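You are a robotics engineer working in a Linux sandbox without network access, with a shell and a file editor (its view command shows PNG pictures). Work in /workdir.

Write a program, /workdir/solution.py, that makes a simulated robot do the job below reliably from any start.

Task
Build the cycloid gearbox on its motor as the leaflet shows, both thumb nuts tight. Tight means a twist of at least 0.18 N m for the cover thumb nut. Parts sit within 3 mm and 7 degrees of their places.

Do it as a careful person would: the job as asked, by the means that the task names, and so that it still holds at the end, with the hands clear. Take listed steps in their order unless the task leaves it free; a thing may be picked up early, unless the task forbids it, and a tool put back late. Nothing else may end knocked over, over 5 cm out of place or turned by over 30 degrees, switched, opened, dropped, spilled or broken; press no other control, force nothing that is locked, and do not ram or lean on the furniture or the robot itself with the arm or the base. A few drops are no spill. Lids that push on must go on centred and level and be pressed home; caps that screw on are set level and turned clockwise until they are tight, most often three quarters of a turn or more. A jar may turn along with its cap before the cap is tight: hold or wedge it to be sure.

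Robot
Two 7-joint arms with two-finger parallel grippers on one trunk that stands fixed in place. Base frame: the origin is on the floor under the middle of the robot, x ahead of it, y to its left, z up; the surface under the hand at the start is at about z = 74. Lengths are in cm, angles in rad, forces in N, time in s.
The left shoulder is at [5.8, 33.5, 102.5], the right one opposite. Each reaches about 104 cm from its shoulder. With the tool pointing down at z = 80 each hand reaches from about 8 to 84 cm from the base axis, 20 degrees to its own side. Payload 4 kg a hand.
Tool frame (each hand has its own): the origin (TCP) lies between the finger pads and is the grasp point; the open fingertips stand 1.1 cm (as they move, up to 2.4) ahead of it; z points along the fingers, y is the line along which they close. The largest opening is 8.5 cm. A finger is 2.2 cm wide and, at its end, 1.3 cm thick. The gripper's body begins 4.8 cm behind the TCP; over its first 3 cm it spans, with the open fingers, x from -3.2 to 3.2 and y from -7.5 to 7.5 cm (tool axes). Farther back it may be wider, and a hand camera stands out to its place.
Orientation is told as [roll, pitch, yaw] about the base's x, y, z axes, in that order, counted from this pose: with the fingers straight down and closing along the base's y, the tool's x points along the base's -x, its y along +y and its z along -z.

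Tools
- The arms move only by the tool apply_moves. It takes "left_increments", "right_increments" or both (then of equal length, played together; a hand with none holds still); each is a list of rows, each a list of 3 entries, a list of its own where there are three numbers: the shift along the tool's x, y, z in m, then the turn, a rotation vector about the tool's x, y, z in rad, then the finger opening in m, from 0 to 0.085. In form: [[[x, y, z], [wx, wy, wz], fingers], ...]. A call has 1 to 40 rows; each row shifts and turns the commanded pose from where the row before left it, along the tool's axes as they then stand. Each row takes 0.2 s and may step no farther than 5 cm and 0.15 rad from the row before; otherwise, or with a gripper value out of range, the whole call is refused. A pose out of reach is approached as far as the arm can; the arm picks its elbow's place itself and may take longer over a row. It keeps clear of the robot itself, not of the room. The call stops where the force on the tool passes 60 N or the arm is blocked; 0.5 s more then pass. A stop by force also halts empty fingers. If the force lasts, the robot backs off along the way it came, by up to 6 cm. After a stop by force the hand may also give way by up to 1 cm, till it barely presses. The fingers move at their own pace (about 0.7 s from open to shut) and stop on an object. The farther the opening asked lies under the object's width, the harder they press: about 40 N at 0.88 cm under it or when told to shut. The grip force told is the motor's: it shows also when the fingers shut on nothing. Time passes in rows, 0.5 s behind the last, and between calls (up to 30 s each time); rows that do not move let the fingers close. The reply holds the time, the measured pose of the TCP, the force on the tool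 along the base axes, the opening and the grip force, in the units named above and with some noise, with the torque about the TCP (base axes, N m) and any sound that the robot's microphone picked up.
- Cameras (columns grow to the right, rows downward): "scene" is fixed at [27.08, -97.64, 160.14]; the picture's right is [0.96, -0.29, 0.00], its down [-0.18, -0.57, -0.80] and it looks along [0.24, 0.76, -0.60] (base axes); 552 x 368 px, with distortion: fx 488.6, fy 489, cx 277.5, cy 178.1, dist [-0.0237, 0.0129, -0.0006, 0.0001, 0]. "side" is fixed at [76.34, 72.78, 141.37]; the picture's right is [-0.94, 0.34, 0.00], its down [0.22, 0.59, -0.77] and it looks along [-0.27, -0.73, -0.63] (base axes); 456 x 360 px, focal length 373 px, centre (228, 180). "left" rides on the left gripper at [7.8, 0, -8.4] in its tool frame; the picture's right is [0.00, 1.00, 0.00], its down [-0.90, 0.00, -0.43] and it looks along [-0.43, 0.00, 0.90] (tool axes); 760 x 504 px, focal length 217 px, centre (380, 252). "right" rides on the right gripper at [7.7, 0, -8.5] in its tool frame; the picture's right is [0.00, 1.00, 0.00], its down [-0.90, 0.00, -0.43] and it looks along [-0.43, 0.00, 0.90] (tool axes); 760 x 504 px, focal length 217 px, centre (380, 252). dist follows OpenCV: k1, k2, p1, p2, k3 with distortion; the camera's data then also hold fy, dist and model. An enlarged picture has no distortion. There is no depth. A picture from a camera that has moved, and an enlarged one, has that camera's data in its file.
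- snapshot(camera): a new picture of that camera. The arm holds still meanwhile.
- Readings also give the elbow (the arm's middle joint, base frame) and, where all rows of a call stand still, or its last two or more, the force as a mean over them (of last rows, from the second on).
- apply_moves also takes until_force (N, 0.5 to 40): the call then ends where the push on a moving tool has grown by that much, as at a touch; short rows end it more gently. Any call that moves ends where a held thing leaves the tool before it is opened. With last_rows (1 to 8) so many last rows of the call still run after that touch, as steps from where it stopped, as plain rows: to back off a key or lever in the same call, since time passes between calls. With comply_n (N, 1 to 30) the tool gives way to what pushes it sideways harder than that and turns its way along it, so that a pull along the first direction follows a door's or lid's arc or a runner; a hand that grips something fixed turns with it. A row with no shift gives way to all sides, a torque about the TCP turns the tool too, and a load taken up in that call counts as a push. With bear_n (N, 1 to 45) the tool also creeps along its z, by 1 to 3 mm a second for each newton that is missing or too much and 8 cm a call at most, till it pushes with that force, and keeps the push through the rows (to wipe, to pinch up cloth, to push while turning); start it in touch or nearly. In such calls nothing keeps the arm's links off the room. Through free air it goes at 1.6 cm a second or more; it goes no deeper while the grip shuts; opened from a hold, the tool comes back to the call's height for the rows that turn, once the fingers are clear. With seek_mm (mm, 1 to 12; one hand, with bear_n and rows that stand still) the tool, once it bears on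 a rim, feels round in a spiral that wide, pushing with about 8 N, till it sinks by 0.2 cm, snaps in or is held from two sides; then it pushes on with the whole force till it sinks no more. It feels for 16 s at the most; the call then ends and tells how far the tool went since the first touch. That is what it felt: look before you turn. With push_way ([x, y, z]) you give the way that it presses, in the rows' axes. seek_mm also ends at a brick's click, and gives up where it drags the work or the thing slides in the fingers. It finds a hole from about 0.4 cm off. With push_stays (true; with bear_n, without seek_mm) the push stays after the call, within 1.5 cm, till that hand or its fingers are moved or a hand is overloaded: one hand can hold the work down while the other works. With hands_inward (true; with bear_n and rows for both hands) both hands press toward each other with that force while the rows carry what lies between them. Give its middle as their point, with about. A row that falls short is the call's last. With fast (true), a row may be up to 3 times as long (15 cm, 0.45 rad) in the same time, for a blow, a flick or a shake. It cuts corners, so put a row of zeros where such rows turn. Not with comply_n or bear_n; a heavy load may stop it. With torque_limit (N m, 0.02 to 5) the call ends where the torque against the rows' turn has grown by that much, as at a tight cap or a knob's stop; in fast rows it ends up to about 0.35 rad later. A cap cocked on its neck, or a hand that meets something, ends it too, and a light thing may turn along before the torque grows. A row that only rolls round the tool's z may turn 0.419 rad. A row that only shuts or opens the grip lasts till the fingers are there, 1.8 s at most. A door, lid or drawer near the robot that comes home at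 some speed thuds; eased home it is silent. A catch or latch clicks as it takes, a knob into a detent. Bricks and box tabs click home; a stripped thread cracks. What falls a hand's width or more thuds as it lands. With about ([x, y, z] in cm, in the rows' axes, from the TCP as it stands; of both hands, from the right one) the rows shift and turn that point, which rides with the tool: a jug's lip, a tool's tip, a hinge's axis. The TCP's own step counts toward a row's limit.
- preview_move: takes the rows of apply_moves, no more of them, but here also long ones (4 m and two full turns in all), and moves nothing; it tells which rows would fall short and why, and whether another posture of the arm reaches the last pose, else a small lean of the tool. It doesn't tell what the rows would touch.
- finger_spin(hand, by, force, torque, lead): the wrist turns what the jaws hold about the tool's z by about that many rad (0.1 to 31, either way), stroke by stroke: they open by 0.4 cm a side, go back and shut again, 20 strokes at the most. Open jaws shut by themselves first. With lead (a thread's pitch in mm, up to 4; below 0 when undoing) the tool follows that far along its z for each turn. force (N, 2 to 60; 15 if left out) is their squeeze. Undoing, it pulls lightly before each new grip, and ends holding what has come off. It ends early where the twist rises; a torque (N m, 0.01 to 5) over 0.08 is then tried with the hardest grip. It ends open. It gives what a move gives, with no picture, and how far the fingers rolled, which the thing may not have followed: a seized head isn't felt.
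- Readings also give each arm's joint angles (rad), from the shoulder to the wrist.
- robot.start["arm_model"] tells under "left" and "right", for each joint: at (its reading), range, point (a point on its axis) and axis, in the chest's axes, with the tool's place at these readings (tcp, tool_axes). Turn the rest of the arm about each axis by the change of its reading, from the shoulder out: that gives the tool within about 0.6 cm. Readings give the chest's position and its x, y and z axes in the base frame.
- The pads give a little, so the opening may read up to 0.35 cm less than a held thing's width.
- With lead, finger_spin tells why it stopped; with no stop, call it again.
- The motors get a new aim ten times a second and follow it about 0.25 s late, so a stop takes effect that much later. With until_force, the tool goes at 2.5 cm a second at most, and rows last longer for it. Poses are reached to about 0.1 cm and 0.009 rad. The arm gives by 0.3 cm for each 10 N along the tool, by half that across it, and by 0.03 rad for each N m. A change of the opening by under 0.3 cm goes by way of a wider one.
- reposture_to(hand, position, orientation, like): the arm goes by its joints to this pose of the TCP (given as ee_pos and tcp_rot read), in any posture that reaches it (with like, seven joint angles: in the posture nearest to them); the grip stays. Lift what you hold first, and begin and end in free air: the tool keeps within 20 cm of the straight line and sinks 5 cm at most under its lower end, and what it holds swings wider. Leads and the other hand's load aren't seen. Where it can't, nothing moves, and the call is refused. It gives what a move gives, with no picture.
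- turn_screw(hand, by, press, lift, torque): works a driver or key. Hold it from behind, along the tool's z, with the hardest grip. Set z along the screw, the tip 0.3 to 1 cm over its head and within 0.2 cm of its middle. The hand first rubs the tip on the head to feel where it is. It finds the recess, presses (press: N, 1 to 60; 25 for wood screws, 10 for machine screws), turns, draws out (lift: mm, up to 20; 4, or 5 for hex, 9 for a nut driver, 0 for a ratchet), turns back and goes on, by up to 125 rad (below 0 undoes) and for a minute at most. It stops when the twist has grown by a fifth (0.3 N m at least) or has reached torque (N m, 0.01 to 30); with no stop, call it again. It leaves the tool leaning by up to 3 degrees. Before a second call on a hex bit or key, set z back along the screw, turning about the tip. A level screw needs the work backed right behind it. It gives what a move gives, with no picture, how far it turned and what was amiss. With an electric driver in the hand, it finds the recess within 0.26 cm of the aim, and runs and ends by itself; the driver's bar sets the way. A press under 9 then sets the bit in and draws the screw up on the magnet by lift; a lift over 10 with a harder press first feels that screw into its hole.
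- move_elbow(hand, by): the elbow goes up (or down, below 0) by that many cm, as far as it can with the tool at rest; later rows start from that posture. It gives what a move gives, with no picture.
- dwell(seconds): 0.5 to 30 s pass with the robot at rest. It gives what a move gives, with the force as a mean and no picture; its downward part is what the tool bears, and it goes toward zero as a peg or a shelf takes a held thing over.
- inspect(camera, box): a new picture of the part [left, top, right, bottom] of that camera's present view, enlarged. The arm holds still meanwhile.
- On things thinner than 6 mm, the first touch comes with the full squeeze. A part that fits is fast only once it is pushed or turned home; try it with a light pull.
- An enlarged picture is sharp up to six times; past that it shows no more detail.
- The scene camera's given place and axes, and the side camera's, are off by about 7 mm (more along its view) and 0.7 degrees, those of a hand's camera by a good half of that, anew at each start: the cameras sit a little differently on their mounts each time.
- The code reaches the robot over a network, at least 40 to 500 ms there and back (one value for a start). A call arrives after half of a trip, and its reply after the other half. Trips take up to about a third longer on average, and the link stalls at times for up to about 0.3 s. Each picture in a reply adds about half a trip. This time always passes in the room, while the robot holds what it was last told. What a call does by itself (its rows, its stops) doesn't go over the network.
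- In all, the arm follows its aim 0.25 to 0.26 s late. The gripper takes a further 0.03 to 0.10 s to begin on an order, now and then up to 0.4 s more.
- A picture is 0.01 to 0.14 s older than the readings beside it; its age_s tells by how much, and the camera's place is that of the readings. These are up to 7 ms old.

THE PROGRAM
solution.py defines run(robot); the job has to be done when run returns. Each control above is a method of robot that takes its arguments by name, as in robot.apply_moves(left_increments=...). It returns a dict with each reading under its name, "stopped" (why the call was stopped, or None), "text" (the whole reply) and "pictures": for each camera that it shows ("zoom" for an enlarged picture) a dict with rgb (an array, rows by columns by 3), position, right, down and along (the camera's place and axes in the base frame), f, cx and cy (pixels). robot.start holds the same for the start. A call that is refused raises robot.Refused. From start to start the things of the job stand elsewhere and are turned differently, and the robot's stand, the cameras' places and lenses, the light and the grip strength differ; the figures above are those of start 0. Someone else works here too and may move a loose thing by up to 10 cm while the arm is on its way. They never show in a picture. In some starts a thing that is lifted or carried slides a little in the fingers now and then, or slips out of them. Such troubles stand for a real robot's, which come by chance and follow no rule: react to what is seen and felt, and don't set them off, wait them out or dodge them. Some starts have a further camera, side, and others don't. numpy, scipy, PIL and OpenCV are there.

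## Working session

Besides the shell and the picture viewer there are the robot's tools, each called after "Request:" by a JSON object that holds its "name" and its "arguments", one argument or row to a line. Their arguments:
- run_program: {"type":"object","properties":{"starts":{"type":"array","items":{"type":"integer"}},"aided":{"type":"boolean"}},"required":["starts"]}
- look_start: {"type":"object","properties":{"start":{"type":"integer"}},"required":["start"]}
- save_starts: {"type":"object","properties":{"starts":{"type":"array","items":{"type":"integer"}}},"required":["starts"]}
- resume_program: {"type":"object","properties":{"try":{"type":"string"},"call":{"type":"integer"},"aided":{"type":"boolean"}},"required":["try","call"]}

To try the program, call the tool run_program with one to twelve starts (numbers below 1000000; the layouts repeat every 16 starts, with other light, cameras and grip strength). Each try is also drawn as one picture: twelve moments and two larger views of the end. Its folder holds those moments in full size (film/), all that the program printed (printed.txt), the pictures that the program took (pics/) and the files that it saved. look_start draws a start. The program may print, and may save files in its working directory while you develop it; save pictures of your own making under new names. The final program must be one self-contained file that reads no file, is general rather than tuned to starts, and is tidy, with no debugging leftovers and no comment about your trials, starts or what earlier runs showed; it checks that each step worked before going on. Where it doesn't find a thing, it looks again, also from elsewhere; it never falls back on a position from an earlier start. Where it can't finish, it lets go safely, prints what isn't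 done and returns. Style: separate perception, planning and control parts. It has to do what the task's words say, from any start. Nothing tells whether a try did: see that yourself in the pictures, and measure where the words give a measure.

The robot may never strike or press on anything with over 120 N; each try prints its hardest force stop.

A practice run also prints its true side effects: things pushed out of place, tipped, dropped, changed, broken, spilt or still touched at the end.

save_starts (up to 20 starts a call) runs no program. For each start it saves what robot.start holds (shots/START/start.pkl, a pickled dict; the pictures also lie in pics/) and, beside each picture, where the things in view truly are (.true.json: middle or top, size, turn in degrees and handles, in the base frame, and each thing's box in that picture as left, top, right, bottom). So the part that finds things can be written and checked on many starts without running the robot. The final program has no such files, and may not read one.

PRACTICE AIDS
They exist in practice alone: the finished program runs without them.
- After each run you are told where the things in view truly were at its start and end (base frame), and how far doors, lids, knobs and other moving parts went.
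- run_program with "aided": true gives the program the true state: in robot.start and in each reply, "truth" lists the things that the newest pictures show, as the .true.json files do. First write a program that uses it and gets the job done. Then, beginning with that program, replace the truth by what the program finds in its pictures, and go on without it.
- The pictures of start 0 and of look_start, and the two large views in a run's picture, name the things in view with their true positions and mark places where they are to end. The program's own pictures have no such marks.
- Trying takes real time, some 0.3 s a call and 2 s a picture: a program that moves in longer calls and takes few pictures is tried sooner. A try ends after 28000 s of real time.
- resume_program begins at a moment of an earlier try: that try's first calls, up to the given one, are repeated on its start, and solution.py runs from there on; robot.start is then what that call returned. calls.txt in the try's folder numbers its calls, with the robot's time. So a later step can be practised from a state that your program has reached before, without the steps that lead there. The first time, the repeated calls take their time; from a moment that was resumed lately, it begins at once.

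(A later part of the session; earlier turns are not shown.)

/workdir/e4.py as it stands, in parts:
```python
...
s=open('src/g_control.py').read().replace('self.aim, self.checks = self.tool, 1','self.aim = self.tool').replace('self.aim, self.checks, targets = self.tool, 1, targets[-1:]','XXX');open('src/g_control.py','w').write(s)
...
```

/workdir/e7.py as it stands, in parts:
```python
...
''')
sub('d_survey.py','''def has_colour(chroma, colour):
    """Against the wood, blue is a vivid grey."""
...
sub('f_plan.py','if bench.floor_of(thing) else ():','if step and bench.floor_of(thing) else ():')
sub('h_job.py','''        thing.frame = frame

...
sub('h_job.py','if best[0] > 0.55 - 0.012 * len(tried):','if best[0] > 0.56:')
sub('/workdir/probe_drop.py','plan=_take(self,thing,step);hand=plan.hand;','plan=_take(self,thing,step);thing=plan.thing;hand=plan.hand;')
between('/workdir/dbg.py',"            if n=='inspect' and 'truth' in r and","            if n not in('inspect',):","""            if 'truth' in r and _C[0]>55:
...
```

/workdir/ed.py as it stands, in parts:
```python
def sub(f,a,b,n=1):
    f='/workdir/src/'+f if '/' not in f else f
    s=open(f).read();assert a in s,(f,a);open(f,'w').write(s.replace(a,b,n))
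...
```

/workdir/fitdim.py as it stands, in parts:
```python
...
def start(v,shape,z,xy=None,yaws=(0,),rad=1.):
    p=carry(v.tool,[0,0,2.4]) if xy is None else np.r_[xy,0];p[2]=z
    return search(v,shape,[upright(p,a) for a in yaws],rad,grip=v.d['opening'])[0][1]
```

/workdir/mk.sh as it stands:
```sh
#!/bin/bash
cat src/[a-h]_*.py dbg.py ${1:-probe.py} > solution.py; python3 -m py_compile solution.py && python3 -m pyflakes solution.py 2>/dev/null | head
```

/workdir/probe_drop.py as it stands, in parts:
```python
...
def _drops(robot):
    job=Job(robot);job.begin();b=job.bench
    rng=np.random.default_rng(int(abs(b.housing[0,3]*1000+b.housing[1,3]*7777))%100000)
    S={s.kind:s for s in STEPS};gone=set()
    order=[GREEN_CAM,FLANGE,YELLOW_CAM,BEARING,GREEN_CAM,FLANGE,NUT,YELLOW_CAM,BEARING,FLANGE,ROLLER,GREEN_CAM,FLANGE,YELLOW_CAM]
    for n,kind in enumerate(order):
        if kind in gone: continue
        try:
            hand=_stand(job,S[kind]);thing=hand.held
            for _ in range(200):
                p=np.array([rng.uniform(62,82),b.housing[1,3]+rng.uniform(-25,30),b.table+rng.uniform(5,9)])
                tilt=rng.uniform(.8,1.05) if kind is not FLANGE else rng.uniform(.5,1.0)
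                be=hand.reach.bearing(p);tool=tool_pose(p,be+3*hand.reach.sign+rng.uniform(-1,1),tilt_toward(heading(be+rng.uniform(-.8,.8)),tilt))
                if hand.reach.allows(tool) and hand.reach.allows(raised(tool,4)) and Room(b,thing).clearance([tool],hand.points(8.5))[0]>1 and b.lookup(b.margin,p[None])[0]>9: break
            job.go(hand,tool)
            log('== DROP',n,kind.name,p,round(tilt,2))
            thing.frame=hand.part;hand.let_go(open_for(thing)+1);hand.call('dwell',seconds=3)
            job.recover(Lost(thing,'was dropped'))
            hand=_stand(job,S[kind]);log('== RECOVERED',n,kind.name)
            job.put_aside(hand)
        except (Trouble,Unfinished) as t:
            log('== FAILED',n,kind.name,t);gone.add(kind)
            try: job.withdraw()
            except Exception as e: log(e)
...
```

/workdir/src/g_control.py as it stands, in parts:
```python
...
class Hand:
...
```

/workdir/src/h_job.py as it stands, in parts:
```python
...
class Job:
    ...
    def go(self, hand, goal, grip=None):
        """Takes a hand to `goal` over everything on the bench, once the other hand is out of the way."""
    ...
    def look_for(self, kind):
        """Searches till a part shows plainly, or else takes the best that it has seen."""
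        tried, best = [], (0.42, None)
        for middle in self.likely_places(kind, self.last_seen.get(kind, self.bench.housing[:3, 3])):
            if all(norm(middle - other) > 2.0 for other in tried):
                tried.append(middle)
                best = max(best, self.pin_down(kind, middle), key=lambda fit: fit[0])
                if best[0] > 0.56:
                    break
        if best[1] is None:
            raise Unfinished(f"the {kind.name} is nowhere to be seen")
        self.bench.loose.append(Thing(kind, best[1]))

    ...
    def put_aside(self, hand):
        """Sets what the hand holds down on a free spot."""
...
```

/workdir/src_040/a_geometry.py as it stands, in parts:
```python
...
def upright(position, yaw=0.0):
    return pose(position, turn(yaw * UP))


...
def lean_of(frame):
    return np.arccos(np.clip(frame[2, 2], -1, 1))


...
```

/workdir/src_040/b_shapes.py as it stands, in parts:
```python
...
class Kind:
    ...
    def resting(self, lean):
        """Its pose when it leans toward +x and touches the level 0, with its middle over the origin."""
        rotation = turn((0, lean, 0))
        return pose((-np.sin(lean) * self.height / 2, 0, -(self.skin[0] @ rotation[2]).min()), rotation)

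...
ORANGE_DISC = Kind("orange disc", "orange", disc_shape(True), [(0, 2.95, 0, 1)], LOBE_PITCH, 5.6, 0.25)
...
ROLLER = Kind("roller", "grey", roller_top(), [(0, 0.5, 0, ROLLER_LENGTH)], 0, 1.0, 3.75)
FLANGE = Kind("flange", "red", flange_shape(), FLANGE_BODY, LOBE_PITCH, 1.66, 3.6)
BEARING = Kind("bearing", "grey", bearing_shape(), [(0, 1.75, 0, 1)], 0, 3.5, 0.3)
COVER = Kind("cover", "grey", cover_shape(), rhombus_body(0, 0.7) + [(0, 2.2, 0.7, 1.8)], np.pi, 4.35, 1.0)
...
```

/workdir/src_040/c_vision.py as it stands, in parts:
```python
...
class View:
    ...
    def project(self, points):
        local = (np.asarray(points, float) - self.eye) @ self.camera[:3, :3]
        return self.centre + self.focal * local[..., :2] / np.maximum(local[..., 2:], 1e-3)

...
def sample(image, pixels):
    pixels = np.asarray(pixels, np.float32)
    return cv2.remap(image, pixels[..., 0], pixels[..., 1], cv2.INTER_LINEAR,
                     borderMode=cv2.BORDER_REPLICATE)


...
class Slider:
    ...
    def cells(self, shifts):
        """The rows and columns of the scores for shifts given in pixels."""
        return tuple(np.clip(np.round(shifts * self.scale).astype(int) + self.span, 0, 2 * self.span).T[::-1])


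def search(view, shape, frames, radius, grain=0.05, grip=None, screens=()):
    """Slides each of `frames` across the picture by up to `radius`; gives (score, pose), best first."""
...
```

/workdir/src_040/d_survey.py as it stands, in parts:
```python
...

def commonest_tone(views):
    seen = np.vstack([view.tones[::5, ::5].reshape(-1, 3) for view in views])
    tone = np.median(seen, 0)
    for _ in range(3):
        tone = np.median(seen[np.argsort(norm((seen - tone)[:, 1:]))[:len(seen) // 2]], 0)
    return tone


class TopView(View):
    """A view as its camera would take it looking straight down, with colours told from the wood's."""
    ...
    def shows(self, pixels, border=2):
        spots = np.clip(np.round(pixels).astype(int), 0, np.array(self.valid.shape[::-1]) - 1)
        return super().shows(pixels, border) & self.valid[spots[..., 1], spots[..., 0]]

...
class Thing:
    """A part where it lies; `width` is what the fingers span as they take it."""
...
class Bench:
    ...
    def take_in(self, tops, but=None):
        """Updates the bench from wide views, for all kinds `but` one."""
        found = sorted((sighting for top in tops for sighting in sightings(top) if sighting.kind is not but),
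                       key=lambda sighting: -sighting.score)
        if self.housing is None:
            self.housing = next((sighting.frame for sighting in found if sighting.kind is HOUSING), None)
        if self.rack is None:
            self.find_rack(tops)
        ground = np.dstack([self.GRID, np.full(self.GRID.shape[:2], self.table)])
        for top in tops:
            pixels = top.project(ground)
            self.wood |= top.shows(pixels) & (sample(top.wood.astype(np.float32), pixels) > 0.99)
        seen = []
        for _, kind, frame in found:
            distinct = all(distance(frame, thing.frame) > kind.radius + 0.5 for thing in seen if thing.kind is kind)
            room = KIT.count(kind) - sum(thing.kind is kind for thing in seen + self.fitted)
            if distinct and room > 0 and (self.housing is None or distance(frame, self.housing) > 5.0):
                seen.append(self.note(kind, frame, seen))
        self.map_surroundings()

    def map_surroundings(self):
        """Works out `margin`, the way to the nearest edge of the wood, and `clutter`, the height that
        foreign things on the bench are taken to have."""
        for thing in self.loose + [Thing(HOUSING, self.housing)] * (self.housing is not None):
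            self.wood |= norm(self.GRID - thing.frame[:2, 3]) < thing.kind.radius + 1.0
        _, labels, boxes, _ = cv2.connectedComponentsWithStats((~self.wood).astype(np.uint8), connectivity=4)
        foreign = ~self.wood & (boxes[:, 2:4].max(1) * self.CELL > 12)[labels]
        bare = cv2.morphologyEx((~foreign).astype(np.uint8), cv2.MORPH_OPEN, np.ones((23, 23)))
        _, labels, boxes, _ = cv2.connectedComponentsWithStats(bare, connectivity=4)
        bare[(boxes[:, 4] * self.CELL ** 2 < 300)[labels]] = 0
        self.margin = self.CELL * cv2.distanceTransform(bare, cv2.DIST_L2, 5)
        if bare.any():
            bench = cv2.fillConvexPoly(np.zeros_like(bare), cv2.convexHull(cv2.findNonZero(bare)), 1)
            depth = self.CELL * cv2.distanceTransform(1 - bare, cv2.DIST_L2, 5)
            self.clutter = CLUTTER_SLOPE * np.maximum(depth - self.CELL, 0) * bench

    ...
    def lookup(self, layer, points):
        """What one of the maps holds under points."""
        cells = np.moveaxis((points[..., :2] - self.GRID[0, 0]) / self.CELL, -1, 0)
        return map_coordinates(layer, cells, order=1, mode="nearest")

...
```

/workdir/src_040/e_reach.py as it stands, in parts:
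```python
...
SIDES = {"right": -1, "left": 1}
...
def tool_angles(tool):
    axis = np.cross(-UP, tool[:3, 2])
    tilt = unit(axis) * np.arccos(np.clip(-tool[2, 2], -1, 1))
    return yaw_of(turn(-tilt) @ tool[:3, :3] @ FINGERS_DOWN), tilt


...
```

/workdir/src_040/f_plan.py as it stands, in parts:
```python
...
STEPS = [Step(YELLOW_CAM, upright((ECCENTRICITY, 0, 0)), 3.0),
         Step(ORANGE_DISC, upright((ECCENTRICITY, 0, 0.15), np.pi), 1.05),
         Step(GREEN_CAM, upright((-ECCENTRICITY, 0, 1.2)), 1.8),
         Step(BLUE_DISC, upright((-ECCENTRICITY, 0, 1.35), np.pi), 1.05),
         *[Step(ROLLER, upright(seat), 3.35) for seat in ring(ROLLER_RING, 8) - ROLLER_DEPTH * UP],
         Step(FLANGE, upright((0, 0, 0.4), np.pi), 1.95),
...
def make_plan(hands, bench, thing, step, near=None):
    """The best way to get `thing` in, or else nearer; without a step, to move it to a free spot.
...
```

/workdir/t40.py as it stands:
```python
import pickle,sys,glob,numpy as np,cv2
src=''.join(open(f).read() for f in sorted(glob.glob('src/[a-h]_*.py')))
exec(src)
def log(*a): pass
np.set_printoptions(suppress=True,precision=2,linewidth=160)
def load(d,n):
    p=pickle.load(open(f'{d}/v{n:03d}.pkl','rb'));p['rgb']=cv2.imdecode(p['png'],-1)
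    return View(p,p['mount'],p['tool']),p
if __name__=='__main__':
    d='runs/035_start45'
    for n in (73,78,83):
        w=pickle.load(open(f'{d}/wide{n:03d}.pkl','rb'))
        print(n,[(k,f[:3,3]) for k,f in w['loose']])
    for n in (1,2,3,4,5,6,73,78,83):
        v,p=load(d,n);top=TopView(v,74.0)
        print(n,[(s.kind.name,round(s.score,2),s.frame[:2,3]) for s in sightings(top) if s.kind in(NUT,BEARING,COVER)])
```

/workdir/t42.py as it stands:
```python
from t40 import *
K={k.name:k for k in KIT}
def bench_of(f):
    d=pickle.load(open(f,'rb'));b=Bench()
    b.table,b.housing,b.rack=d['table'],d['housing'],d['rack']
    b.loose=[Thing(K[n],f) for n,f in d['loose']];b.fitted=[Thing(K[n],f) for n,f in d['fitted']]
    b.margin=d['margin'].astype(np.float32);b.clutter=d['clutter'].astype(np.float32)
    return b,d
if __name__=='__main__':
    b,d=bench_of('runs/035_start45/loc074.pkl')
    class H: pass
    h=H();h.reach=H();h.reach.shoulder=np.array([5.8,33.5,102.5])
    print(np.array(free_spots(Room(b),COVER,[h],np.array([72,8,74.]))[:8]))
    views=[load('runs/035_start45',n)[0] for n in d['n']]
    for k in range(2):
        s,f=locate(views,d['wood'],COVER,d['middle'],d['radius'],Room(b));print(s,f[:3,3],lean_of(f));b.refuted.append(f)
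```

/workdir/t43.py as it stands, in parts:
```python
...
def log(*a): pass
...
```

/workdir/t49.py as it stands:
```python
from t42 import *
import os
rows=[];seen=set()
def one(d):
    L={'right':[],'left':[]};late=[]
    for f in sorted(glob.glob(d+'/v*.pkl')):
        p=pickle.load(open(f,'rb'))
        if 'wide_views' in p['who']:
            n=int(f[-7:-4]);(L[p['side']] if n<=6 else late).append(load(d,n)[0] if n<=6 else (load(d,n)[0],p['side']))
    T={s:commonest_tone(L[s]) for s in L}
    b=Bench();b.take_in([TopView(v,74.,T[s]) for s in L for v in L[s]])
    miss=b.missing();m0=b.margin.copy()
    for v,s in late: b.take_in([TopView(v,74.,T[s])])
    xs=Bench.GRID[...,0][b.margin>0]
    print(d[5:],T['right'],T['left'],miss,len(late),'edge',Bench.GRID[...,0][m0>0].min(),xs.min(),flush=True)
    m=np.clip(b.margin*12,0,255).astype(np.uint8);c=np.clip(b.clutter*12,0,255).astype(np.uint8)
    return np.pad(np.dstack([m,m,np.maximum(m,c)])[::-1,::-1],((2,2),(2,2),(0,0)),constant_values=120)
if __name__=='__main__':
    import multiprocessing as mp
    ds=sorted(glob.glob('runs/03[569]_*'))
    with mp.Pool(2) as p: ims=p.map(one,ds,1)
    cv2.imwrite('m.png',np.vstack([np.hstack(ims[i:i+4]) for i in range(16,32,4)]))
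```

View /workdir/m.png

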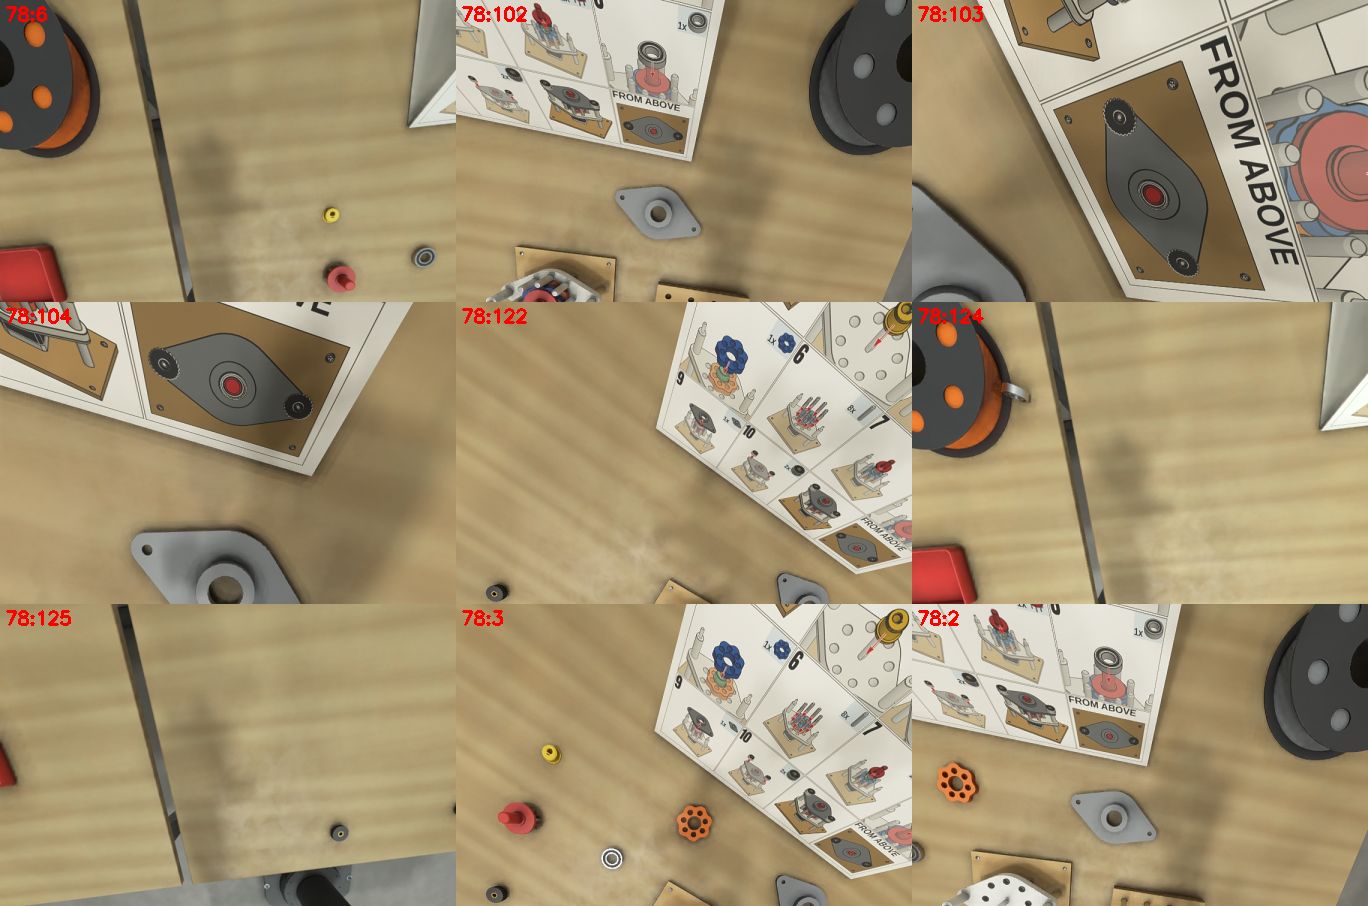

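View /workdir/runs/040_start78/film.png

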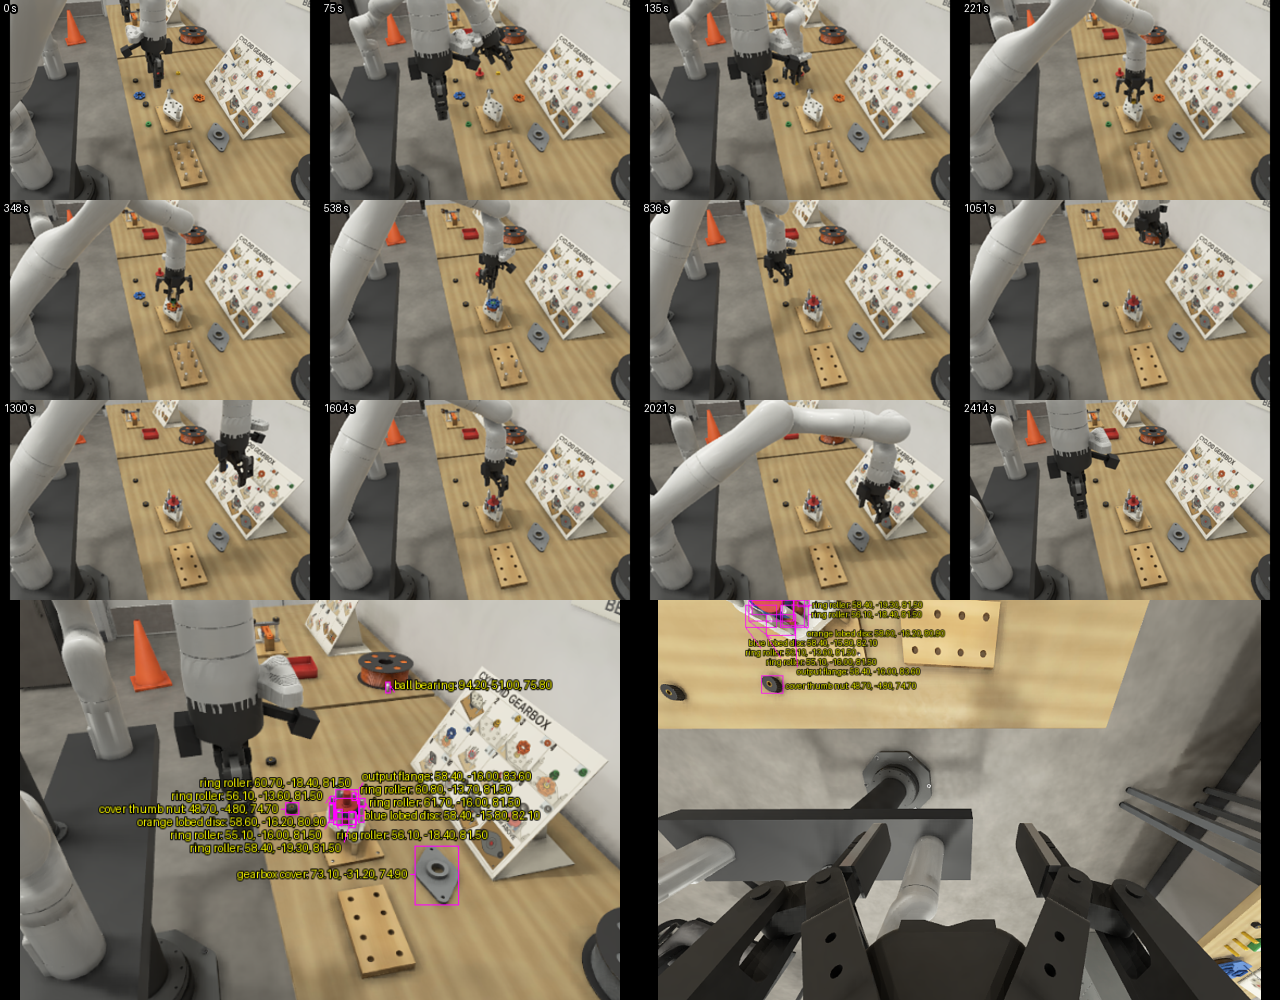

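```bash
cd /workdir && cat t43.py | head -40; cat > t51.py <<'EOF'
import glob,re,collections,numpy as np
R=collections.defaultdict(list)
for f in sorted(glob.glob('runs/0[34]*/log.txt')):
    L=[l for l in open(f) if re.search(r'locate|TROUBLE| grip |GAVE',l)]
    for i,l in enumerate(L):
        m=re.search(r'locate \[.*?\] (.*?) at \[.*?\] ([\d.]+) \(array\(\[(.*?)\]\), (\d+)\)',l)
        if m:
            nxt=L[i+1] if i+1<len(L) else ''
            nn=L[i+2] if i+2<len(L) else ''
            ok=' grip ' in nxt and 'did not come' not in nn
            R[m[1].split()[-1],ok].append((float(m[2]),int(m[4])))
for k in sorted(R):
    v=sorted(R[k]);print(k,len(v),v[:7] if k[1] else v[-9:])
EOF
python3 t51.py
```

```text
import pickle,sys,glob,time,os
os.environ['OMP_NUM_THREADS']='1';os.environ['OPENBLAS_NUM_THREADS']='1'
import numpy as np
exec(''.join(open(f).read() for f in sorted(glob.glob(sys.argv[1]+'/[a-h]_*.py'))))
def log(*a): pass
np.set_printoptions(suppress=True,precision=2,linewidth=160)
K={k.name:k for k in KIT};B=pickle.load(open('benches.pkl','rb'))
def setup(s,kind):
    d=B[s];b=Bench();b.__dict__.update(d);b.bumps=[];b.refuted=[]
    b.loose=[Thing(K[n],f) for n,f in d['loose']];b.fitted=[];b.map_surroundings()
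    st=pickle.load(open(f'shots/{s}/start.pkl','rb'))
    class Rb: start=st
    H=[Hand(Rb,x) for x in SIDES]
    for step in STEPS:
        th=[t for t in b.loose if t.kind is step.kind][0];b.loose.remove(th)
        if step.kind is kind: break
        b.fitted.append(Thing(step.kind,step.seat))
    return b,H,step
def trial(a):
    name,lean,seed=a;kind=K[name];rng=np.random.default_rng(seed);s=int(rng.choice(sorted(B)))
    b,H,step=setup(s,kind);room=Room(b)
    while True:
        p=b.housing[:3,3]*[1,1,0]+[0,0,b.table]+rng.uniform(6,28)*heading(rng.uniform(0,TAU))
        f=upright(p,rng.uniform(0,TAU))@kind.resting(lean);sk=carry(f,kind.skin[0])
        if os.environ.get('EDGE'):
            fr,L,W=[(b.housing,8.6,6.1),(b.rack,8.6,4.6)][int(rng.random()<.3)];sd=rng.integers(4);n=heading(yaw_of(fr)+sd*np.pi/2);t=heading(yaw_of(fr)+sd*np.pi/2+np.pi/2)
            yaw=np.arctan2(t[1],t[0])+np.pi*rng.integers(2)+(0 if kind is ROLLER else rng.normal()*.5)
            p=fr[:3,3]*[1,1,0]+[0,0,b.table]+n*(L,W)[sd%2]+t*rng.uniform(-1,1)*(W,L)[sd%2]
            for _ in range(200):
                f=upright(p,yaw)@kind.resting(lean);sk=carry(f,kind.skin[0])
                if room.gaps(sk).min()>-0.08: break
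                p=p+0.03*n
            if b.lookup(b.margin,sk).min()>0.3: break
        if room.gaps(sk).min()>0 and b.lookup(b.margin,sk).min()>0.3: break
    th=Thing(kind,f);b.loose.append(th);t0=time.time();out=[]
    for k in range(7):
        pl=make_plan(H,b,th,step)
        if pl is None:
            nb=b.neighbour_of(th)
            q=make_plan(H,b,nb,None) if nb else None
('bearing', False) 68 [(0.52, 90), (0.53, 81), (0.53, 82), (0.53, 84), (0.54, 82), (0.54, 83), (0.55, 84), (0.58, 81), (0.6, 78)]
('bearing', True) 9 [(0.78, 0), (0.83, 0), (0.83, 0), (0.84, 0), (0.84, 0), (0.85, 0), (0.85, 0)]
('cam', False) 6 [(0.61, 0), (0.67, 25), (0.69, 24), (0.72, 102), (0.72, 102), (0.72, 102)]
('cam', True) 34 [(0.67, 102), (0.68, 102), (0.68, 102), (0.69, 24), (0.69, 102), (0.69, 102), (0.69, 102)]
('cover', False) 2 [(0.23, 41), (0.64, 0)]
('cover', True) 3 [(0.7, 0), (0.71, 0), (0.72, 8)]
('disc', True) 11 [(0.81, 0), (0.82, 0), (0.82, 0), (0.83, 0), (0.83, 0), (0.83, 0), (0.83, 11)]
('flange', False) 5 [(0.72, 114), (0.72, 114), (0.72, 114), (0.72, 114), (0.73, 114)]
('flange', True) 12 [(0.66, 114), (0.69, 102), (0.71, 0), (0.71, 0), (0.71, 114), (0.72, 0), (0.72, 0)]
('nut', True) 4 [(0.67, 90), (0.68, 0), (0.72, 0), (0.72, 0)]
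('roller', True) 17 [(0.57, 90), (0.58, 90), (0.59, 90), (0.59, 90), (0.61, 90), (0.61, 90), (0.63, 90)]
```

```bash
cd /workdir && cat > t52.py <<'EOF'
from t42 import *
import time
b,d=bench_of('runs/040_start78/wide124.pkl')
st=pickle.load(open('shots/14/start.pkl','rb'))
class Rb: start=st
H=[Hand(Rb,x) for x in SIDES]
step=[s for s in STEPS if s.kind is BEARING][0]
for pos in ((94.2,51.0),(90,48),(85,52),(92,30)):
  print(pos,b.lookup(b.margin,np.array([[*pos,0.]])))
  for yaw in np.radians([-20,10,40,70,100,130]):
    th=Thing(BEARING,upright((*pos,b.table),yaw)@BEARING.resting(np.pi/2));b.loose.append(th);t0=time.time()
    pl=make_plan(H,b,th,step);b.loose.remove(th)
    print('  ',round(np.degrees(yaw)),None if pl is None else (pl.hand.side,tuple(pl.grip)[:2],tool_angles(pl.grasp)[1],round(lean_of(pl.spot),2)),round(time.time()-t0,1))
v,p=load('runs/040_start78',124);t=TopView(v,b.table,pickle.load(open('runs/040_start78/loc078.pkl','rb'))['wood'])
px=t.project(np.array([94.2,51,75.7])).astype(int);im=t.rgb[max(0,px[1]-100):px[1]+100,max(0,px[0]-100):px[0]+100]
cv2.imwrite('m.png',cv2.resize(im,None,fx=3,fy=3)[...,::-1])
EOF
python3 t52.py
```

```text
(94.2, 51.0) [0.]
   -20 None 2.6
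   10 None 1.7
   40 None 1.7
   70 None 0.8
   100 None 0.8
   130 None 0.8
(90, 48) [0.]
   -20 None 2.4
   10 None 1.8
   40 None 1.9
   70 None 1.0
   100 None 1.3
   130 None 1.0
(85, 52) [5.]
   -20 ('left', (3.5, False), array([-0.24, -0.66,  0.  ]), np.float64(0.2)) 1.0
   10 ('left', (3.5, False), array([ 0.12, -0.69,  0.  ]), np.float64(0.2)) 0.8
   40 ('left', (3.5, False), array([ 0.45, -0.54,  0.  ]), np.float64(0.2)) 0.8
   70 ('left', (3.5, False), array([ 0.52, -0.33,  0.  ]), np.float64(0.2)) 0.7
   100 ('left', (1, True), array([ 0.08, -0.44,  0.  ]), np.float64(1.57)) 0.8
   130 ('left', (3.5, False), array([-0.38, -0.49,  0.  ]), np.float64(0.2)) 0.8
(92, 30) [10.7]
   -20 ('left', (3.5, False), array([-0.24, -0.66,  0.  ]), np.float64(0.2)) 0.8
   10 ('left', (3.5, False), array([ 0.12, -0.69,  0.  ]), np.float64(0.2)) 0.7
   40 ('left', (3.5, False), array([ 0.51, -0.61,  0.  ]), np.float64(0.2)) 1.0
   70 ('left', (1, True), array([-0.21, -0.56,  0.  ]), np.float64(1.57)) 1.2
   100 ('left', (1, True), array([ 0.1 , -0.59,  0.  ]), np.float64(1.57)) 0.9
   130 ('left', (3.5, False), array([-0.77, -0.64,  0.  ]), np.float64(0.2)) 0.7
```

View /workdir/m.png

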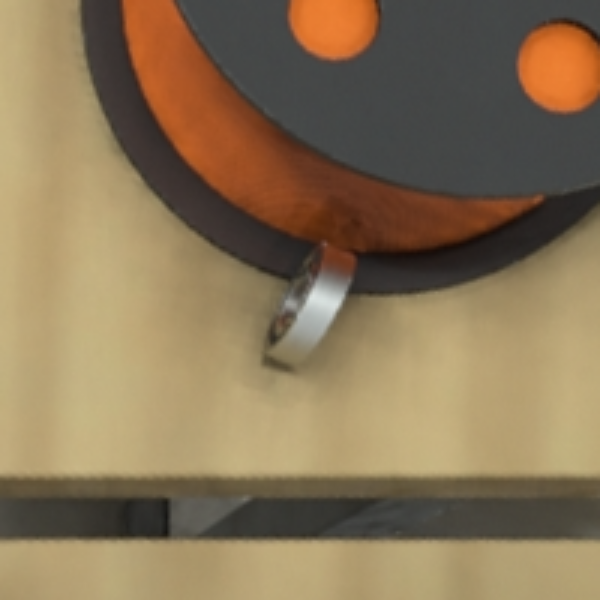

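```bash
cd /workdir && python3 - <<'EOF'
from ed import *
sub('d_survey.py','''def commonest_tone(views):''','''def large_regions(mask, least):
    """The connected parts of a mask that have more than `least` cells."""
    _, labels, boxes, _ = cv2.connectedComponentsWithStats(mask.astype(np.uint8), connectivity=4)
    return (mask > 0) & (boxes[:, 4] > least)[labels]


def commonest_tone(views):''')
sub('d_survey.py','''            pixels = top.project(ground)
            self.wood |= top.shows(pixels) & (sample(top.wood.astype(np.float32), pixels) > 0.99)''','''            pixels, open_wood = top.project(ground), large_regions(top.wood, 150 / top.grain ** 2)
            self.wood |= top.shows(pixels) & (sample(open_wood.astype(np.float32), pixels) > 0.99)''')
sub('d_survey.py','''        _, labels, boxes, _ = cv2.connectedComponentsWithStats(bare, connectivity=4)
        bare[(boxes[:, 4] * self.CELL ** 2 < 300)[labels]] = 0
''','''        bare = large_regions(bare, 300 / self.CELL ** 2).astype(np.uint8)
''')
sub('h_job.py','''        tried, best = [], (0.42, None)
''','''        doubtful, plain = (0.42, 0.56) if kind is ROLLER else (0.55, 0.62)
        tried, best = [], (doubtful, None)
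''')
sub('h_job.py','best[0] > 0.56','best[0] > plain')
EOF
sed -i "s#ds=sorted(glob.glob('runs/03\[569\]_\*'))#ds=sorted(glob.glob('runs/036_*')[:0]+glob.glob('runs/036_start5[4-7]')+glob.glob('runs/040_*'))#; s#range(16,32,4)#range(0,16,4)#" t49.py && OMP_NUM_THREADS=1 timeout 560 python3 t49.py
```

```text
036_start55 [ 5.22  0.22 -0.31] [ 5.16  0.1  -0.25] [] 1 edge 50.5 50.5
036_start54 [ 5.19  0.14 -0.25] [ 5.28  0.12 -0.23] [] 7 edge 45.5 45.5
036_start57 [ 5.28  0.11 -0.21] [ 5.32  0.08 -0.2 ] [] 2 edge 44.5 44.5
036_start56 [ 5.05  0.17 -0.3 ] [ 5.07  0.1  -0.25] [] 6 edge 40.5 40.5
040_start72 [ 5.25  0.08 -0.21] [ 5.24  0.12 -0.23] [] 0 edge 40.5 40.5
040_start73 [ 5.17  0.11 -0.22] [ 5.29  0.09 -0.21] [] 1 edge 45.0 45.0
040_start74 [ 5.23  0.11 -0.24] [ 5.16  0.15 -0.26] [] 1 edge 40.5 40.5
040_start75 [ 5.35  0.14 -0.28] [ 5.25  0.14 -0.29] [] 0 edge 40.5 40.5
040_start76 [ 5.15  0.09 -0.24] [ 5.08  0.13 -0.24] [] 1 edge 46.0 46.0
040_start77 [ 5.19  0.11 -0.24] [ 5.21  0.11 -0.26] [] 0 edge 45.5 45.5
040_start79 [ 5.23  0.14 -0.22] [ 5.24  0.14 -0.26] [] 0 edge 44.5 44.5
040_start80 [ 5.15  0.13 -0.29] [ 5.27  0.16 -0.31] [] 1 edge 40.5 40.5
040_start81 [ 5.32  0.11 -0.2 ] [ 5.18  0.1  -0.19] [] 1 edge 45.5 45.5
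040_start82 [ 5.2   0.12 -0.26] [ 5.21  0.09 -0.24] [] 0 edge 46.0 46.0
040_start87 [ 5.07  0.18 -0.32] [ 5.39  0.15 -0.3 ] [] 1 edge 50.0 50.0
040_start78 [ 5.12  0.12 -0.28] [ 5.1   0.09 -0.26] [] 41 edge 40.5 40.5
```

View /workdir/m.png

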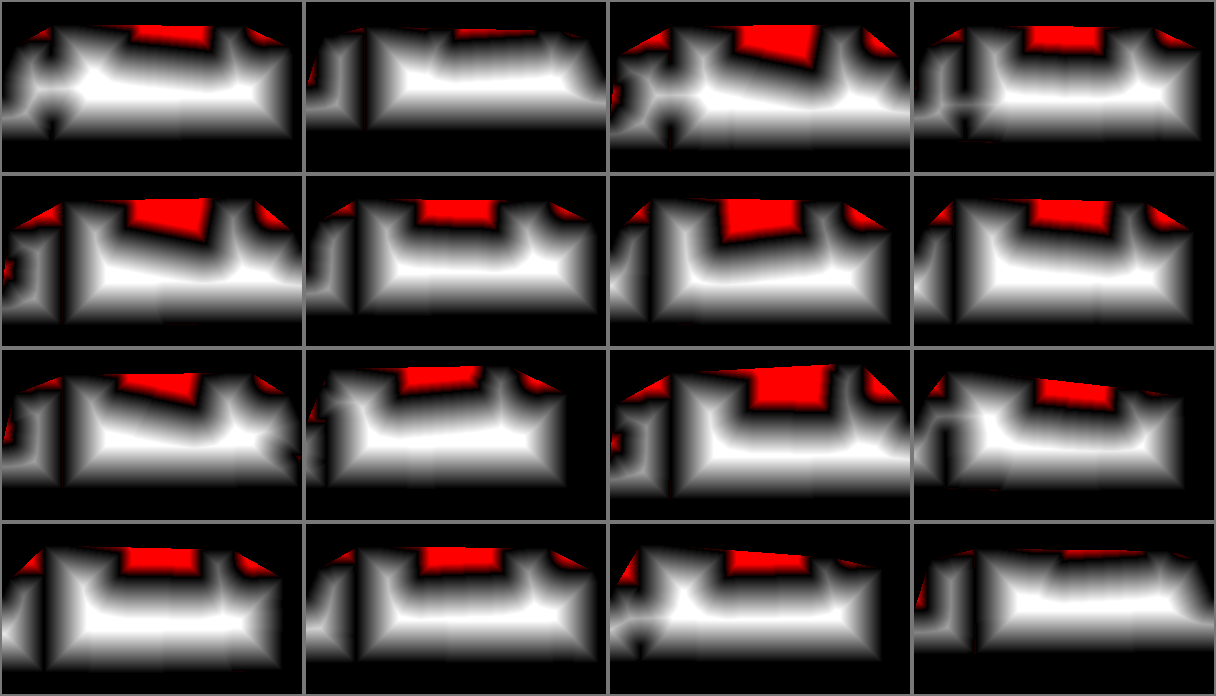

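```bash
cd /workdir && python3 - <<'EOF'
s=open('probe_drop.py').read()
i=s.index('    order=');j=s.index('\n',i)
s=s[:i]+'    order=[BEARING,BEARING,COVER,BEARING,ORANGE_DISC,BEARING,COVER,BEARING]'+s[j:]
s=s.replace('for _ in range(200):','for _ in range(3000):')
s=s.replace('rng.uniform(62,82)','rng.uniform(66,86)').replace('b.table+rng.uniform(5,9)])','b.table+(rng.uniform(4,6.5) if kind is BEARING else rng.uniform(9,15))])')
s=s.replace('tilt=rng.uniform(.8,1.05) if kind is not FLANGE else rng.uniform(.5,1.0)','tilt=rng.uniform(1.38,1.5) if kind is BEARING else rng.uniform(.3,.9)')
s=s.replace("b.lookup(b.margin,p[None])[0]>9: break","b.lookup(b.margin,p[None])[0]>9: break\n            else: log('no pose');job.put_aside(hand);continue")
s=s.replace("[0]>1 and","[0]>.6 and")
s=s.replace("job.go(hand,tool)\n","job.go(hand,tool)\n")
open('probe_edge.py','w').write(s)
EOF
./mk.sh probe_edge.py
```

```text
(no output)
```

Request:
{"name": "run_program", "arguments": {
  "starts": [37,40],
  "aided": true
}}

```text
start 37: the program ran to its end; ended at 580 s after 246 calls; force stops 1, the hardest at 60 N; side effects: none; picture: runs/041_start37/film.png
truly, at the start (base frame, cm): yellow cam middle [79.6, 24.3, 74.6], turned -90.0 degrees; orange lobed disc middle [55.3, 16.1, 74.5], turned 106.0 degrees; green cam middle [76.8, 13.6, 74.6], turned 143.0 degrees; blue lobed disc middle [67.2, 14.6, 74.5], turned -59.0 degrees; ring roller middle [61.1, -30.2, 76.9], turned -94.0 degrees; ring roller middle [60.8, -34.4, 76.9], turned -94.0 degrees; ring roller middle [60.5, -38.6, 76.9], turned -94.0 degrees; ring roller middle [60.2, -42.8, 76.9], turned -94.0 degrees; ring roller middle [66.1, -30.6, 76.9], turned -94.0 degrees; ring roller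 middle [65.8, -34.8, 76.9], turned -94.0 degrees; ring roller middle [65.5, -39.0, 76.9], turned -94.0 degrees; ring roller middle [65.2, -43.1, 76.9], turned -94.0 degrees; output flange middle [58.5, 0.8, 76.9], turned 49.0 degrees; ball bearing middle [71.6, 22.4, 74.5], turned 19.0 degrees; gearbox cover middle [76.6, -8.9, 74.9], turned 67.0 degrees; cover thumb nut middle [73.5, 5.7, 74.7], turned -43.0 degrees
truly, at the end (base frame, cm): yellow cam middle [79.6, 24.3, 74.6], turned -90.0 degrees; orange lobed disc middle [78.0, -19.0, 75.0], turned 92.0 degrees; green cam middle [76.8, 13.6, 74.6], turned 143.0 degrees; blue lobed disc middle [67.2, 14.6, 74.5], turned -59.0 degrees; ring roller middle [61.1, -30.2, 76.9], turned -94.0 degrees; ring roller middle [60.8, -34.4, 76.9], turned -94.0 degrees; ring roller middle [60.5, -38.6, 76.9], turned -94.0 degrees; ring roller middle [60.2, -42.8, 76.9], turned -94.0 degrees; ring roller middle [66.1, -30.6, 76.9], turned -94.0 degrees; ring roller middle [65.8, -34.8, 76.9], turned -94.0 degrees; ring roller middle [65.5, -39.0, 76.9], turned -94.0 degrees; ring roller middle [65.2, -43.1, 76.9], turned -94.0 degrees; output flange middle [58.5, 0.8, 76.9], turned 49.0 degrees; ball bearing middle [70.8, -51.0, 74.5], turned -36.0 degrees; gearbox cover middle [73.6, -12.9, 75.4], turned 110.0 degrees; cover thumb nut middle [73.5, 5.7, 74.7], turned -43.0 degrees

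start 40: the program ran to its end; ended at 864 s after 350 calls; force stops 0; side effects: none; picture: runs/041_start40/film.png
truly, at the start (base frame, cm): yellow cam middle [71.4, -18.4, 74.6], turned -104.0 degrees; orange lobed disc middle [69.3, -9.3, 74.5], turned -42.0 degrees; green cam middle [46.5, -5.8, 74.6], turned 23.0 degrees; blue lobed disc middle [54.6, -4.4, 74.5], turned 56.0 degrees; ring roller middle [48.8, -26.5, 76.9], turned -105.0 degrees; ring roller middle [47.7, -30.5, 76.9], turned -105.0 degrees; ring roller middle [46.6, -34.6, 76.9], turned -105.0 degrees; ring roller middle [45.6, -38.7, 76.9], turned -105.0 degrees; ring roller middle [53.6, -27.8, 76.9], turned -105.0 degrees; ring roller middle [52.6, -31.8, 76.9], turned -105.0 degrees; ring roller middle [51.5, -35.9, 76.9], turned -105.0 degrees; ring roller middle [50.4, -39.9, 76.9], turned -105.0 degrees; output flange middle [62.0, 19.7, 76.9], turned 160.0 degrees; ball bearing middle [69.5, 1.4, 74.5], turned -1.0 degrees; gearbox cover middle [69.6, -39.9, 74.9], turned -132.0 degrees; cover thumb nut middle [46.8, 7.0, 74.7], turned 127.0 degrees
truly, at the end (base frame, cm): yellow cam middle [71.6, -18.2, 74.6], turned -104.0 degrees; orange lobed disc middle [61.5, -45.0, 74.5], turned -41.0 degrees; green cam middle [46.5, -5.8, 74.6], turned 23.0 degrees; blue lobed disc middle [54.6, -4.4, 74.5], turned 56.0 degrees; ring roller middle [48.8, -26.5, 76.9], turned -105.0 degrees; ring roller middle [47.7, -30.5, 76.9], turned -105.0 degrees; ring roller middle [46.6, -34.6, 76.9], turned -105.0 degrees; ring roller middle [45.6, -38.7, 76.9], turned -105.0 degrees; ring roller middle [53.6, -27.8, 76.9], turned -105.0 degrees; ring roller middle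 [52.6, -31.8, 76.9], turned -105.0 degrees; ring roller middle [51.5, -35.9, 76.9], turned -105.0 degrees; ring roller middle [50.4, -39.9, 76.9], turned -105.0 degrees; output flange middle [62.0, 19.7, 76.9], turned 160.0 degrees; ball bearing middle [62.5, 1.7, 74.5], turned -10.0 degrees; gearbox cover middle [72.0, -36.1, 74.9], turned -150.0 degrees; cover thumb nut middle [46.8, 7.0, 74.7], turned 127.0 degrees
```

```bash
cd /workdir; for s in 37 40; do echo "--- $s"; grep -E "DROP|RECOVERED|FAILED|TROUBLE|locate|Trace|STOP|no pose" runs/041_start$s/log.txt | cut -c1-200; done
```

```text
--- 37
[71] == DROP 0 bearing [66.683 12.516 78.985] 1.44
[73] TROUBLE the bearing was dropped [66.75 12.46 79.01] 5.77
[86] locate [26, 27, 28] bearing at [61.9 11.4 76.2] 0.30 (array([65.65, 14.87, 75.66]), 90) true [([68.6, 13.6, 76.7], 80)]
[92] locate [29, 30, 31] bearing at [87.8 10.  76.2] 0.33 (array([87.35,  7.81, 77.68]), 76) true [([68.6, 13.6, 76.7], 80)]
[99] locate [32, 33, 34] bearing at [68.1 13.2 76.2] 0.63 (array([68.64, 13.62, 76.65]), 81) true [([68.6, 13.6, 76.7], 80)]
[117] == RECOVERED 0 bearing
[131] STOP stopped in row 29 (right hand): the force on the tool passed its limit at 60 N (the readings are from after the stop); the commanded pose is now the measured one 3.44 [ 78.77 -25.99  79.92]
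[131] == FAILED 1 bearing the right hand was stopped: stopped in row 29 (right hand): the force on the tool passed its limit at 60 N (the readings are from after the stop); the commanded pose is now t
[158] == DROP 2 cover [ 70.923 -12.27   86.646] 0.7
[160] TROUBLE the cover was dropped [ 70.97 -12.29  86.79] 6.51
[170] TROUBLE the right hand fell 0.7 cm and 0.08 rad short [ 67.22 -19.3   89.04] 8.53
[172] TROUBLE the right hand fell 2.5 cm and 0.01 rad short [ 67.17 -19.26  90.5 ] 8.53
[174] TROUBLE the right hand fell 2.1 cm and 0.02 rad short [ 66.88 -18.89  92.44] 8.53
[176] TROUBLE the right hand fell 2.3 cm and 0.01 rad short [ 66.71 -18.99  94.14] 8.53
[178] TROUBLE the right hand fell 1.2 cm and 0.01 rad short [ 66.42 -19.18  97.01] 8.53
[180] TROUBLE the right hand fell 2.0 cm and 0.01 rad short [ 66.21 -19.28  98.99] 8.53
[182] TROUBLE the right hand fell 1.5 cm and 0.01 rad short [ 65.93 -19.46 101.5 ] 8.53
[184] TROUBLE the right hand fell 2.1 cm and 0.01 rad short [ 65.63 -19.63 103.41] 8.53
[186] TROUBLE the right hand fell 2.4 cm and 0.01 rad short [ 65.44 -19.74 105.05] 8.53
[188] TROUBLE the right hand fell 2.9 cm and 0.01 rad short [ 65.2  -19.84 106.18] 8.53
[190] TROUBLE the right hand fell 2.8 cm and 0.01 rad short [ 64.97 -20.03 107.36] 8.53
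[192] TROUBLE the right hand fell 3.1 cm and 0.01 rad short [ 64.81 -20.16 108.24] 8.53
[194] TROUBLE the right hand fell 3.0 cm and 0.01 rad short [ 64.64 -20.26 109.2 ] 8.53
[196] == FAILED 2 cover the cover could not be fitted: the right hand fell 3.0 cm and 0.01 rad short
[206] == DROP 4 orange disc [ 76.672 -18.861  84.864] 0.43
[208] TROUBLE the orange disc was dropped [ 76.92 -18.78  84.93] 7.82
[219] TROUBLE the right hand fell 1.4 cm and 0.18 rad short [ 70.6  -24.32  89.27] 8.49
[221] TROUBLE the right hand fell 2.6 cm and 0.01 rad short [ 70.42 -24.17  90.68] 8.49
[223] TROUBLE the right hand fell 2.7 cm and 0.01 rad short [ 70.26 -24.05  91.99] 8.49
[225] TROUBLE the right hand fell 2.6 cm and 0.02 rad short [ 70.06 -23.82  93.44] 8.49
[227] TROUBLE the right hand fell 2.8 cm and 0.01 rad short [ 69.91 -23.71  94.68] 8.49
[229] TROUBLE the right hand fell 2.9 cm and 0.01 rad short [ 69.75 -23.56  95.78] 8.49
[231] TROUBLE the right hand fell 3.1 cm and 0.02 rad short [ 69.6  -23.4   96.73] 8.49
[233] TROUBLE the right hand fell 2.1 cm and 0.01 rad short [ 69.39 -23.53  98.62] 8.49
[235] TROUBLE the right hand fell 2.2 cm and 0.01 rad short [ 69.07 -23.74 100.49] 8.49
[237] TROUBLE the right hand fell 2.0 cm and 0.01 rad short [ 68.65 -23.87 102.5 ] 8.49
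[239] TROUBLE the right hand fell 1.4 cm and 0.01 rad short [ 67.98 -24.09 105.06] 8.49
[241] TROUBLE the right hand fell 0.8 cm and 0.02 rad short [ 66.71 -24.32 108.24] 8.49
[243] TROUBLE the right hand fell 1.2 cm and 0.01 rad short [ 65.42 -24.67 111.1 ] 8.49
[245] == FAILED 4 orange disc the orange disc could not be fitted: the right hand fell 0.9 cm and 0.01 rad short
--- 40
[68] == DROP 0 bearing [ 68.094 -39.687  80.08 ] 1.42
[70] TROUBLE the bearing was dropped [ 68.12 -39.73  79.88] 5.7
[81] locate [26, 27, 28] bearing at [ 65.  -25.8  76.2] 0.59 (array([ 65.08, -25.78,  75.67]), 90) true [([65.1, -25.8, 75.7], 90)]
[87] locate [29, 30, 31] bearing at [ 69.5 -38.9  76.2] 0.50 (array([ 70.06, -40.14,  75.11]), 34) true [([65.1, -25.8, 75.7], 90)]
[108] locate [38, 39, 40] bearing at [ 63.9 -21.9  76.4] 0.57 (array([ 65.1 , -25.77,  75.67]), 90) true [([65.1, -25.8, 75.7], 90)]
[114] locate [41, 42, 43] bearing at [ 49.3 -33.5  76.5] 0.20 (array([ 53.19, -31.65,  77.47]), 90) true [([65.1, -25.8, 75.7], 90)]
[120] locate [44, 45, 46] bearing at [ 58.4 -20.4  82.6] 0.45 (array([ 62.06, -17.28,  80.32]), 89) true [([65.1, -25.8, 75.7], 90)]
[126] locate [47, 48, 49] bearing at [ 47.8 -39.3  76.5] 0.13 (array([ 45.73, -38.66,  76.47]), 90) true [([65.1, -25.8, 75.7], 90)]
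[132] locate [50, 51, 52] bearing at [ 50.8 -27.7  76.5] 0.19 (array([ 54.42, -27.07,  77.47]), 90) true [([65.1, -25.8, 75.7], 90)]
[139] locate [53, 54, 55] bearing at [ 63.9 -15.9  76.4] 0.30 (array([ 61.84, -13.58,  78.79]), 77) true [([65.1, -25.8, 75.7], 90)]
[145] locate [56, 57, 58] bearing at [ 52.9 -21.9  76.4] 0.31 (array([ 55.47, -18.53,  77.47]), 90) true [([65.1, -25.8, 75.7], 90)]
[151] locate [59, 60, 61] bearing at [ 58.4 -15.9  82.6] 0.44 (array([ 62.03, -17.16,  80.41]), 92) true [([65.1, -25.8, 75.7], 90)]
[158] locate [62, 63, 64] bearing at [ 52.9 -15.9  76.4] 0.45 (array([ 55.32, -13.94,  78.7 ]), 97) true [([65.1, -25.8, 75.7], 90)]
[165] locate [65, 66, 67] bearing at [63.9 -9.9 76.4] 0.23 (array([60.66, -9.91, 77.87]), 81) true [([65.1, -25.8, 75.7], 90)]
[171] locate [68, 69, 70] bearing at [ 58.4 -11.4  82.6] 0.38 (array([ 61.15, -12.51,  83.52]), 93) true [([65.1, -25.8, 75.7], 90)]
[177] locate [71, 72, 73] bearing at [52.9 -9.9 76.4] 0.30 (array([54.53, -6.33, 75.59]), 71) true [([65.1, -25.8, 75.7], 90)]
[188] TROUBLE the bearing may have rolled [ 66.11 -30.15  81.17] 4.69
[199] locate [75, 76, 77] bearing at [ 66.2 -30.4  76.2] 0.62 (array([ 66.27, -30.28,  75.67]), 90) true [([66.2, -30.3, 75.8], 90)]
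[216] == RECOVERED 0 bearing
[228] STOP stopped in row 19 (right hand): the arm was blocked (forearm on something outside); the commanded pose is now the measured one 3.41 [73.01  9.05 81.88]
[228] == FAILED 1 bearing the right hand was stopped: stopped in row 19 (right hand): the arm was blocked (forearm on something outside); the commanded pose is now the measured one
[244] == DROP 2 cover [67.473 -0.577 88.159] 0.35
[246] TROUBLE the cover was dropped [67.49 -0.49 88.13] 6.55
[256] locate [82, 83, 84] cover at [69.1 -0.9 76.2] 0.70 (array([69.28, -0.94, 74.82]), 0) true [([69.3, -1.0, 74.9], 0)]
[274] == RECOVERED 2 cover
[286] == DROP 4 orange disc [ 67.784 -20.06   83.888] 0.47
[288] TROUBLE the orange disc was dropped [ 67.63 -20.16  83.85] 7.87
[298] locate [89, 90, 91] orange disc at [ 68.6 -20.3  76.2] 0.85 (array([ 68.59, -20.24,  75.1 ]), 14) true [([68.5, -20.3, 75.1], 14)]
[315] == RECOVERED 4 orange disc
[326] == DROP 6 cover [ 71.383 -34.779  85.834] 0.64
[328] TROUBLE the cover was dropped [ 71.31 -34.75  85.91] 6.54
[338] locate [95, 96, 97] cover at [ 73.8 -36.1  76.2] 0.70 (array([ 73.88, -36.11,  74.82]), 0) true [([73.9, -36.2, 74.9], 0)]
[346] == RECOVERED 6 cover
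```

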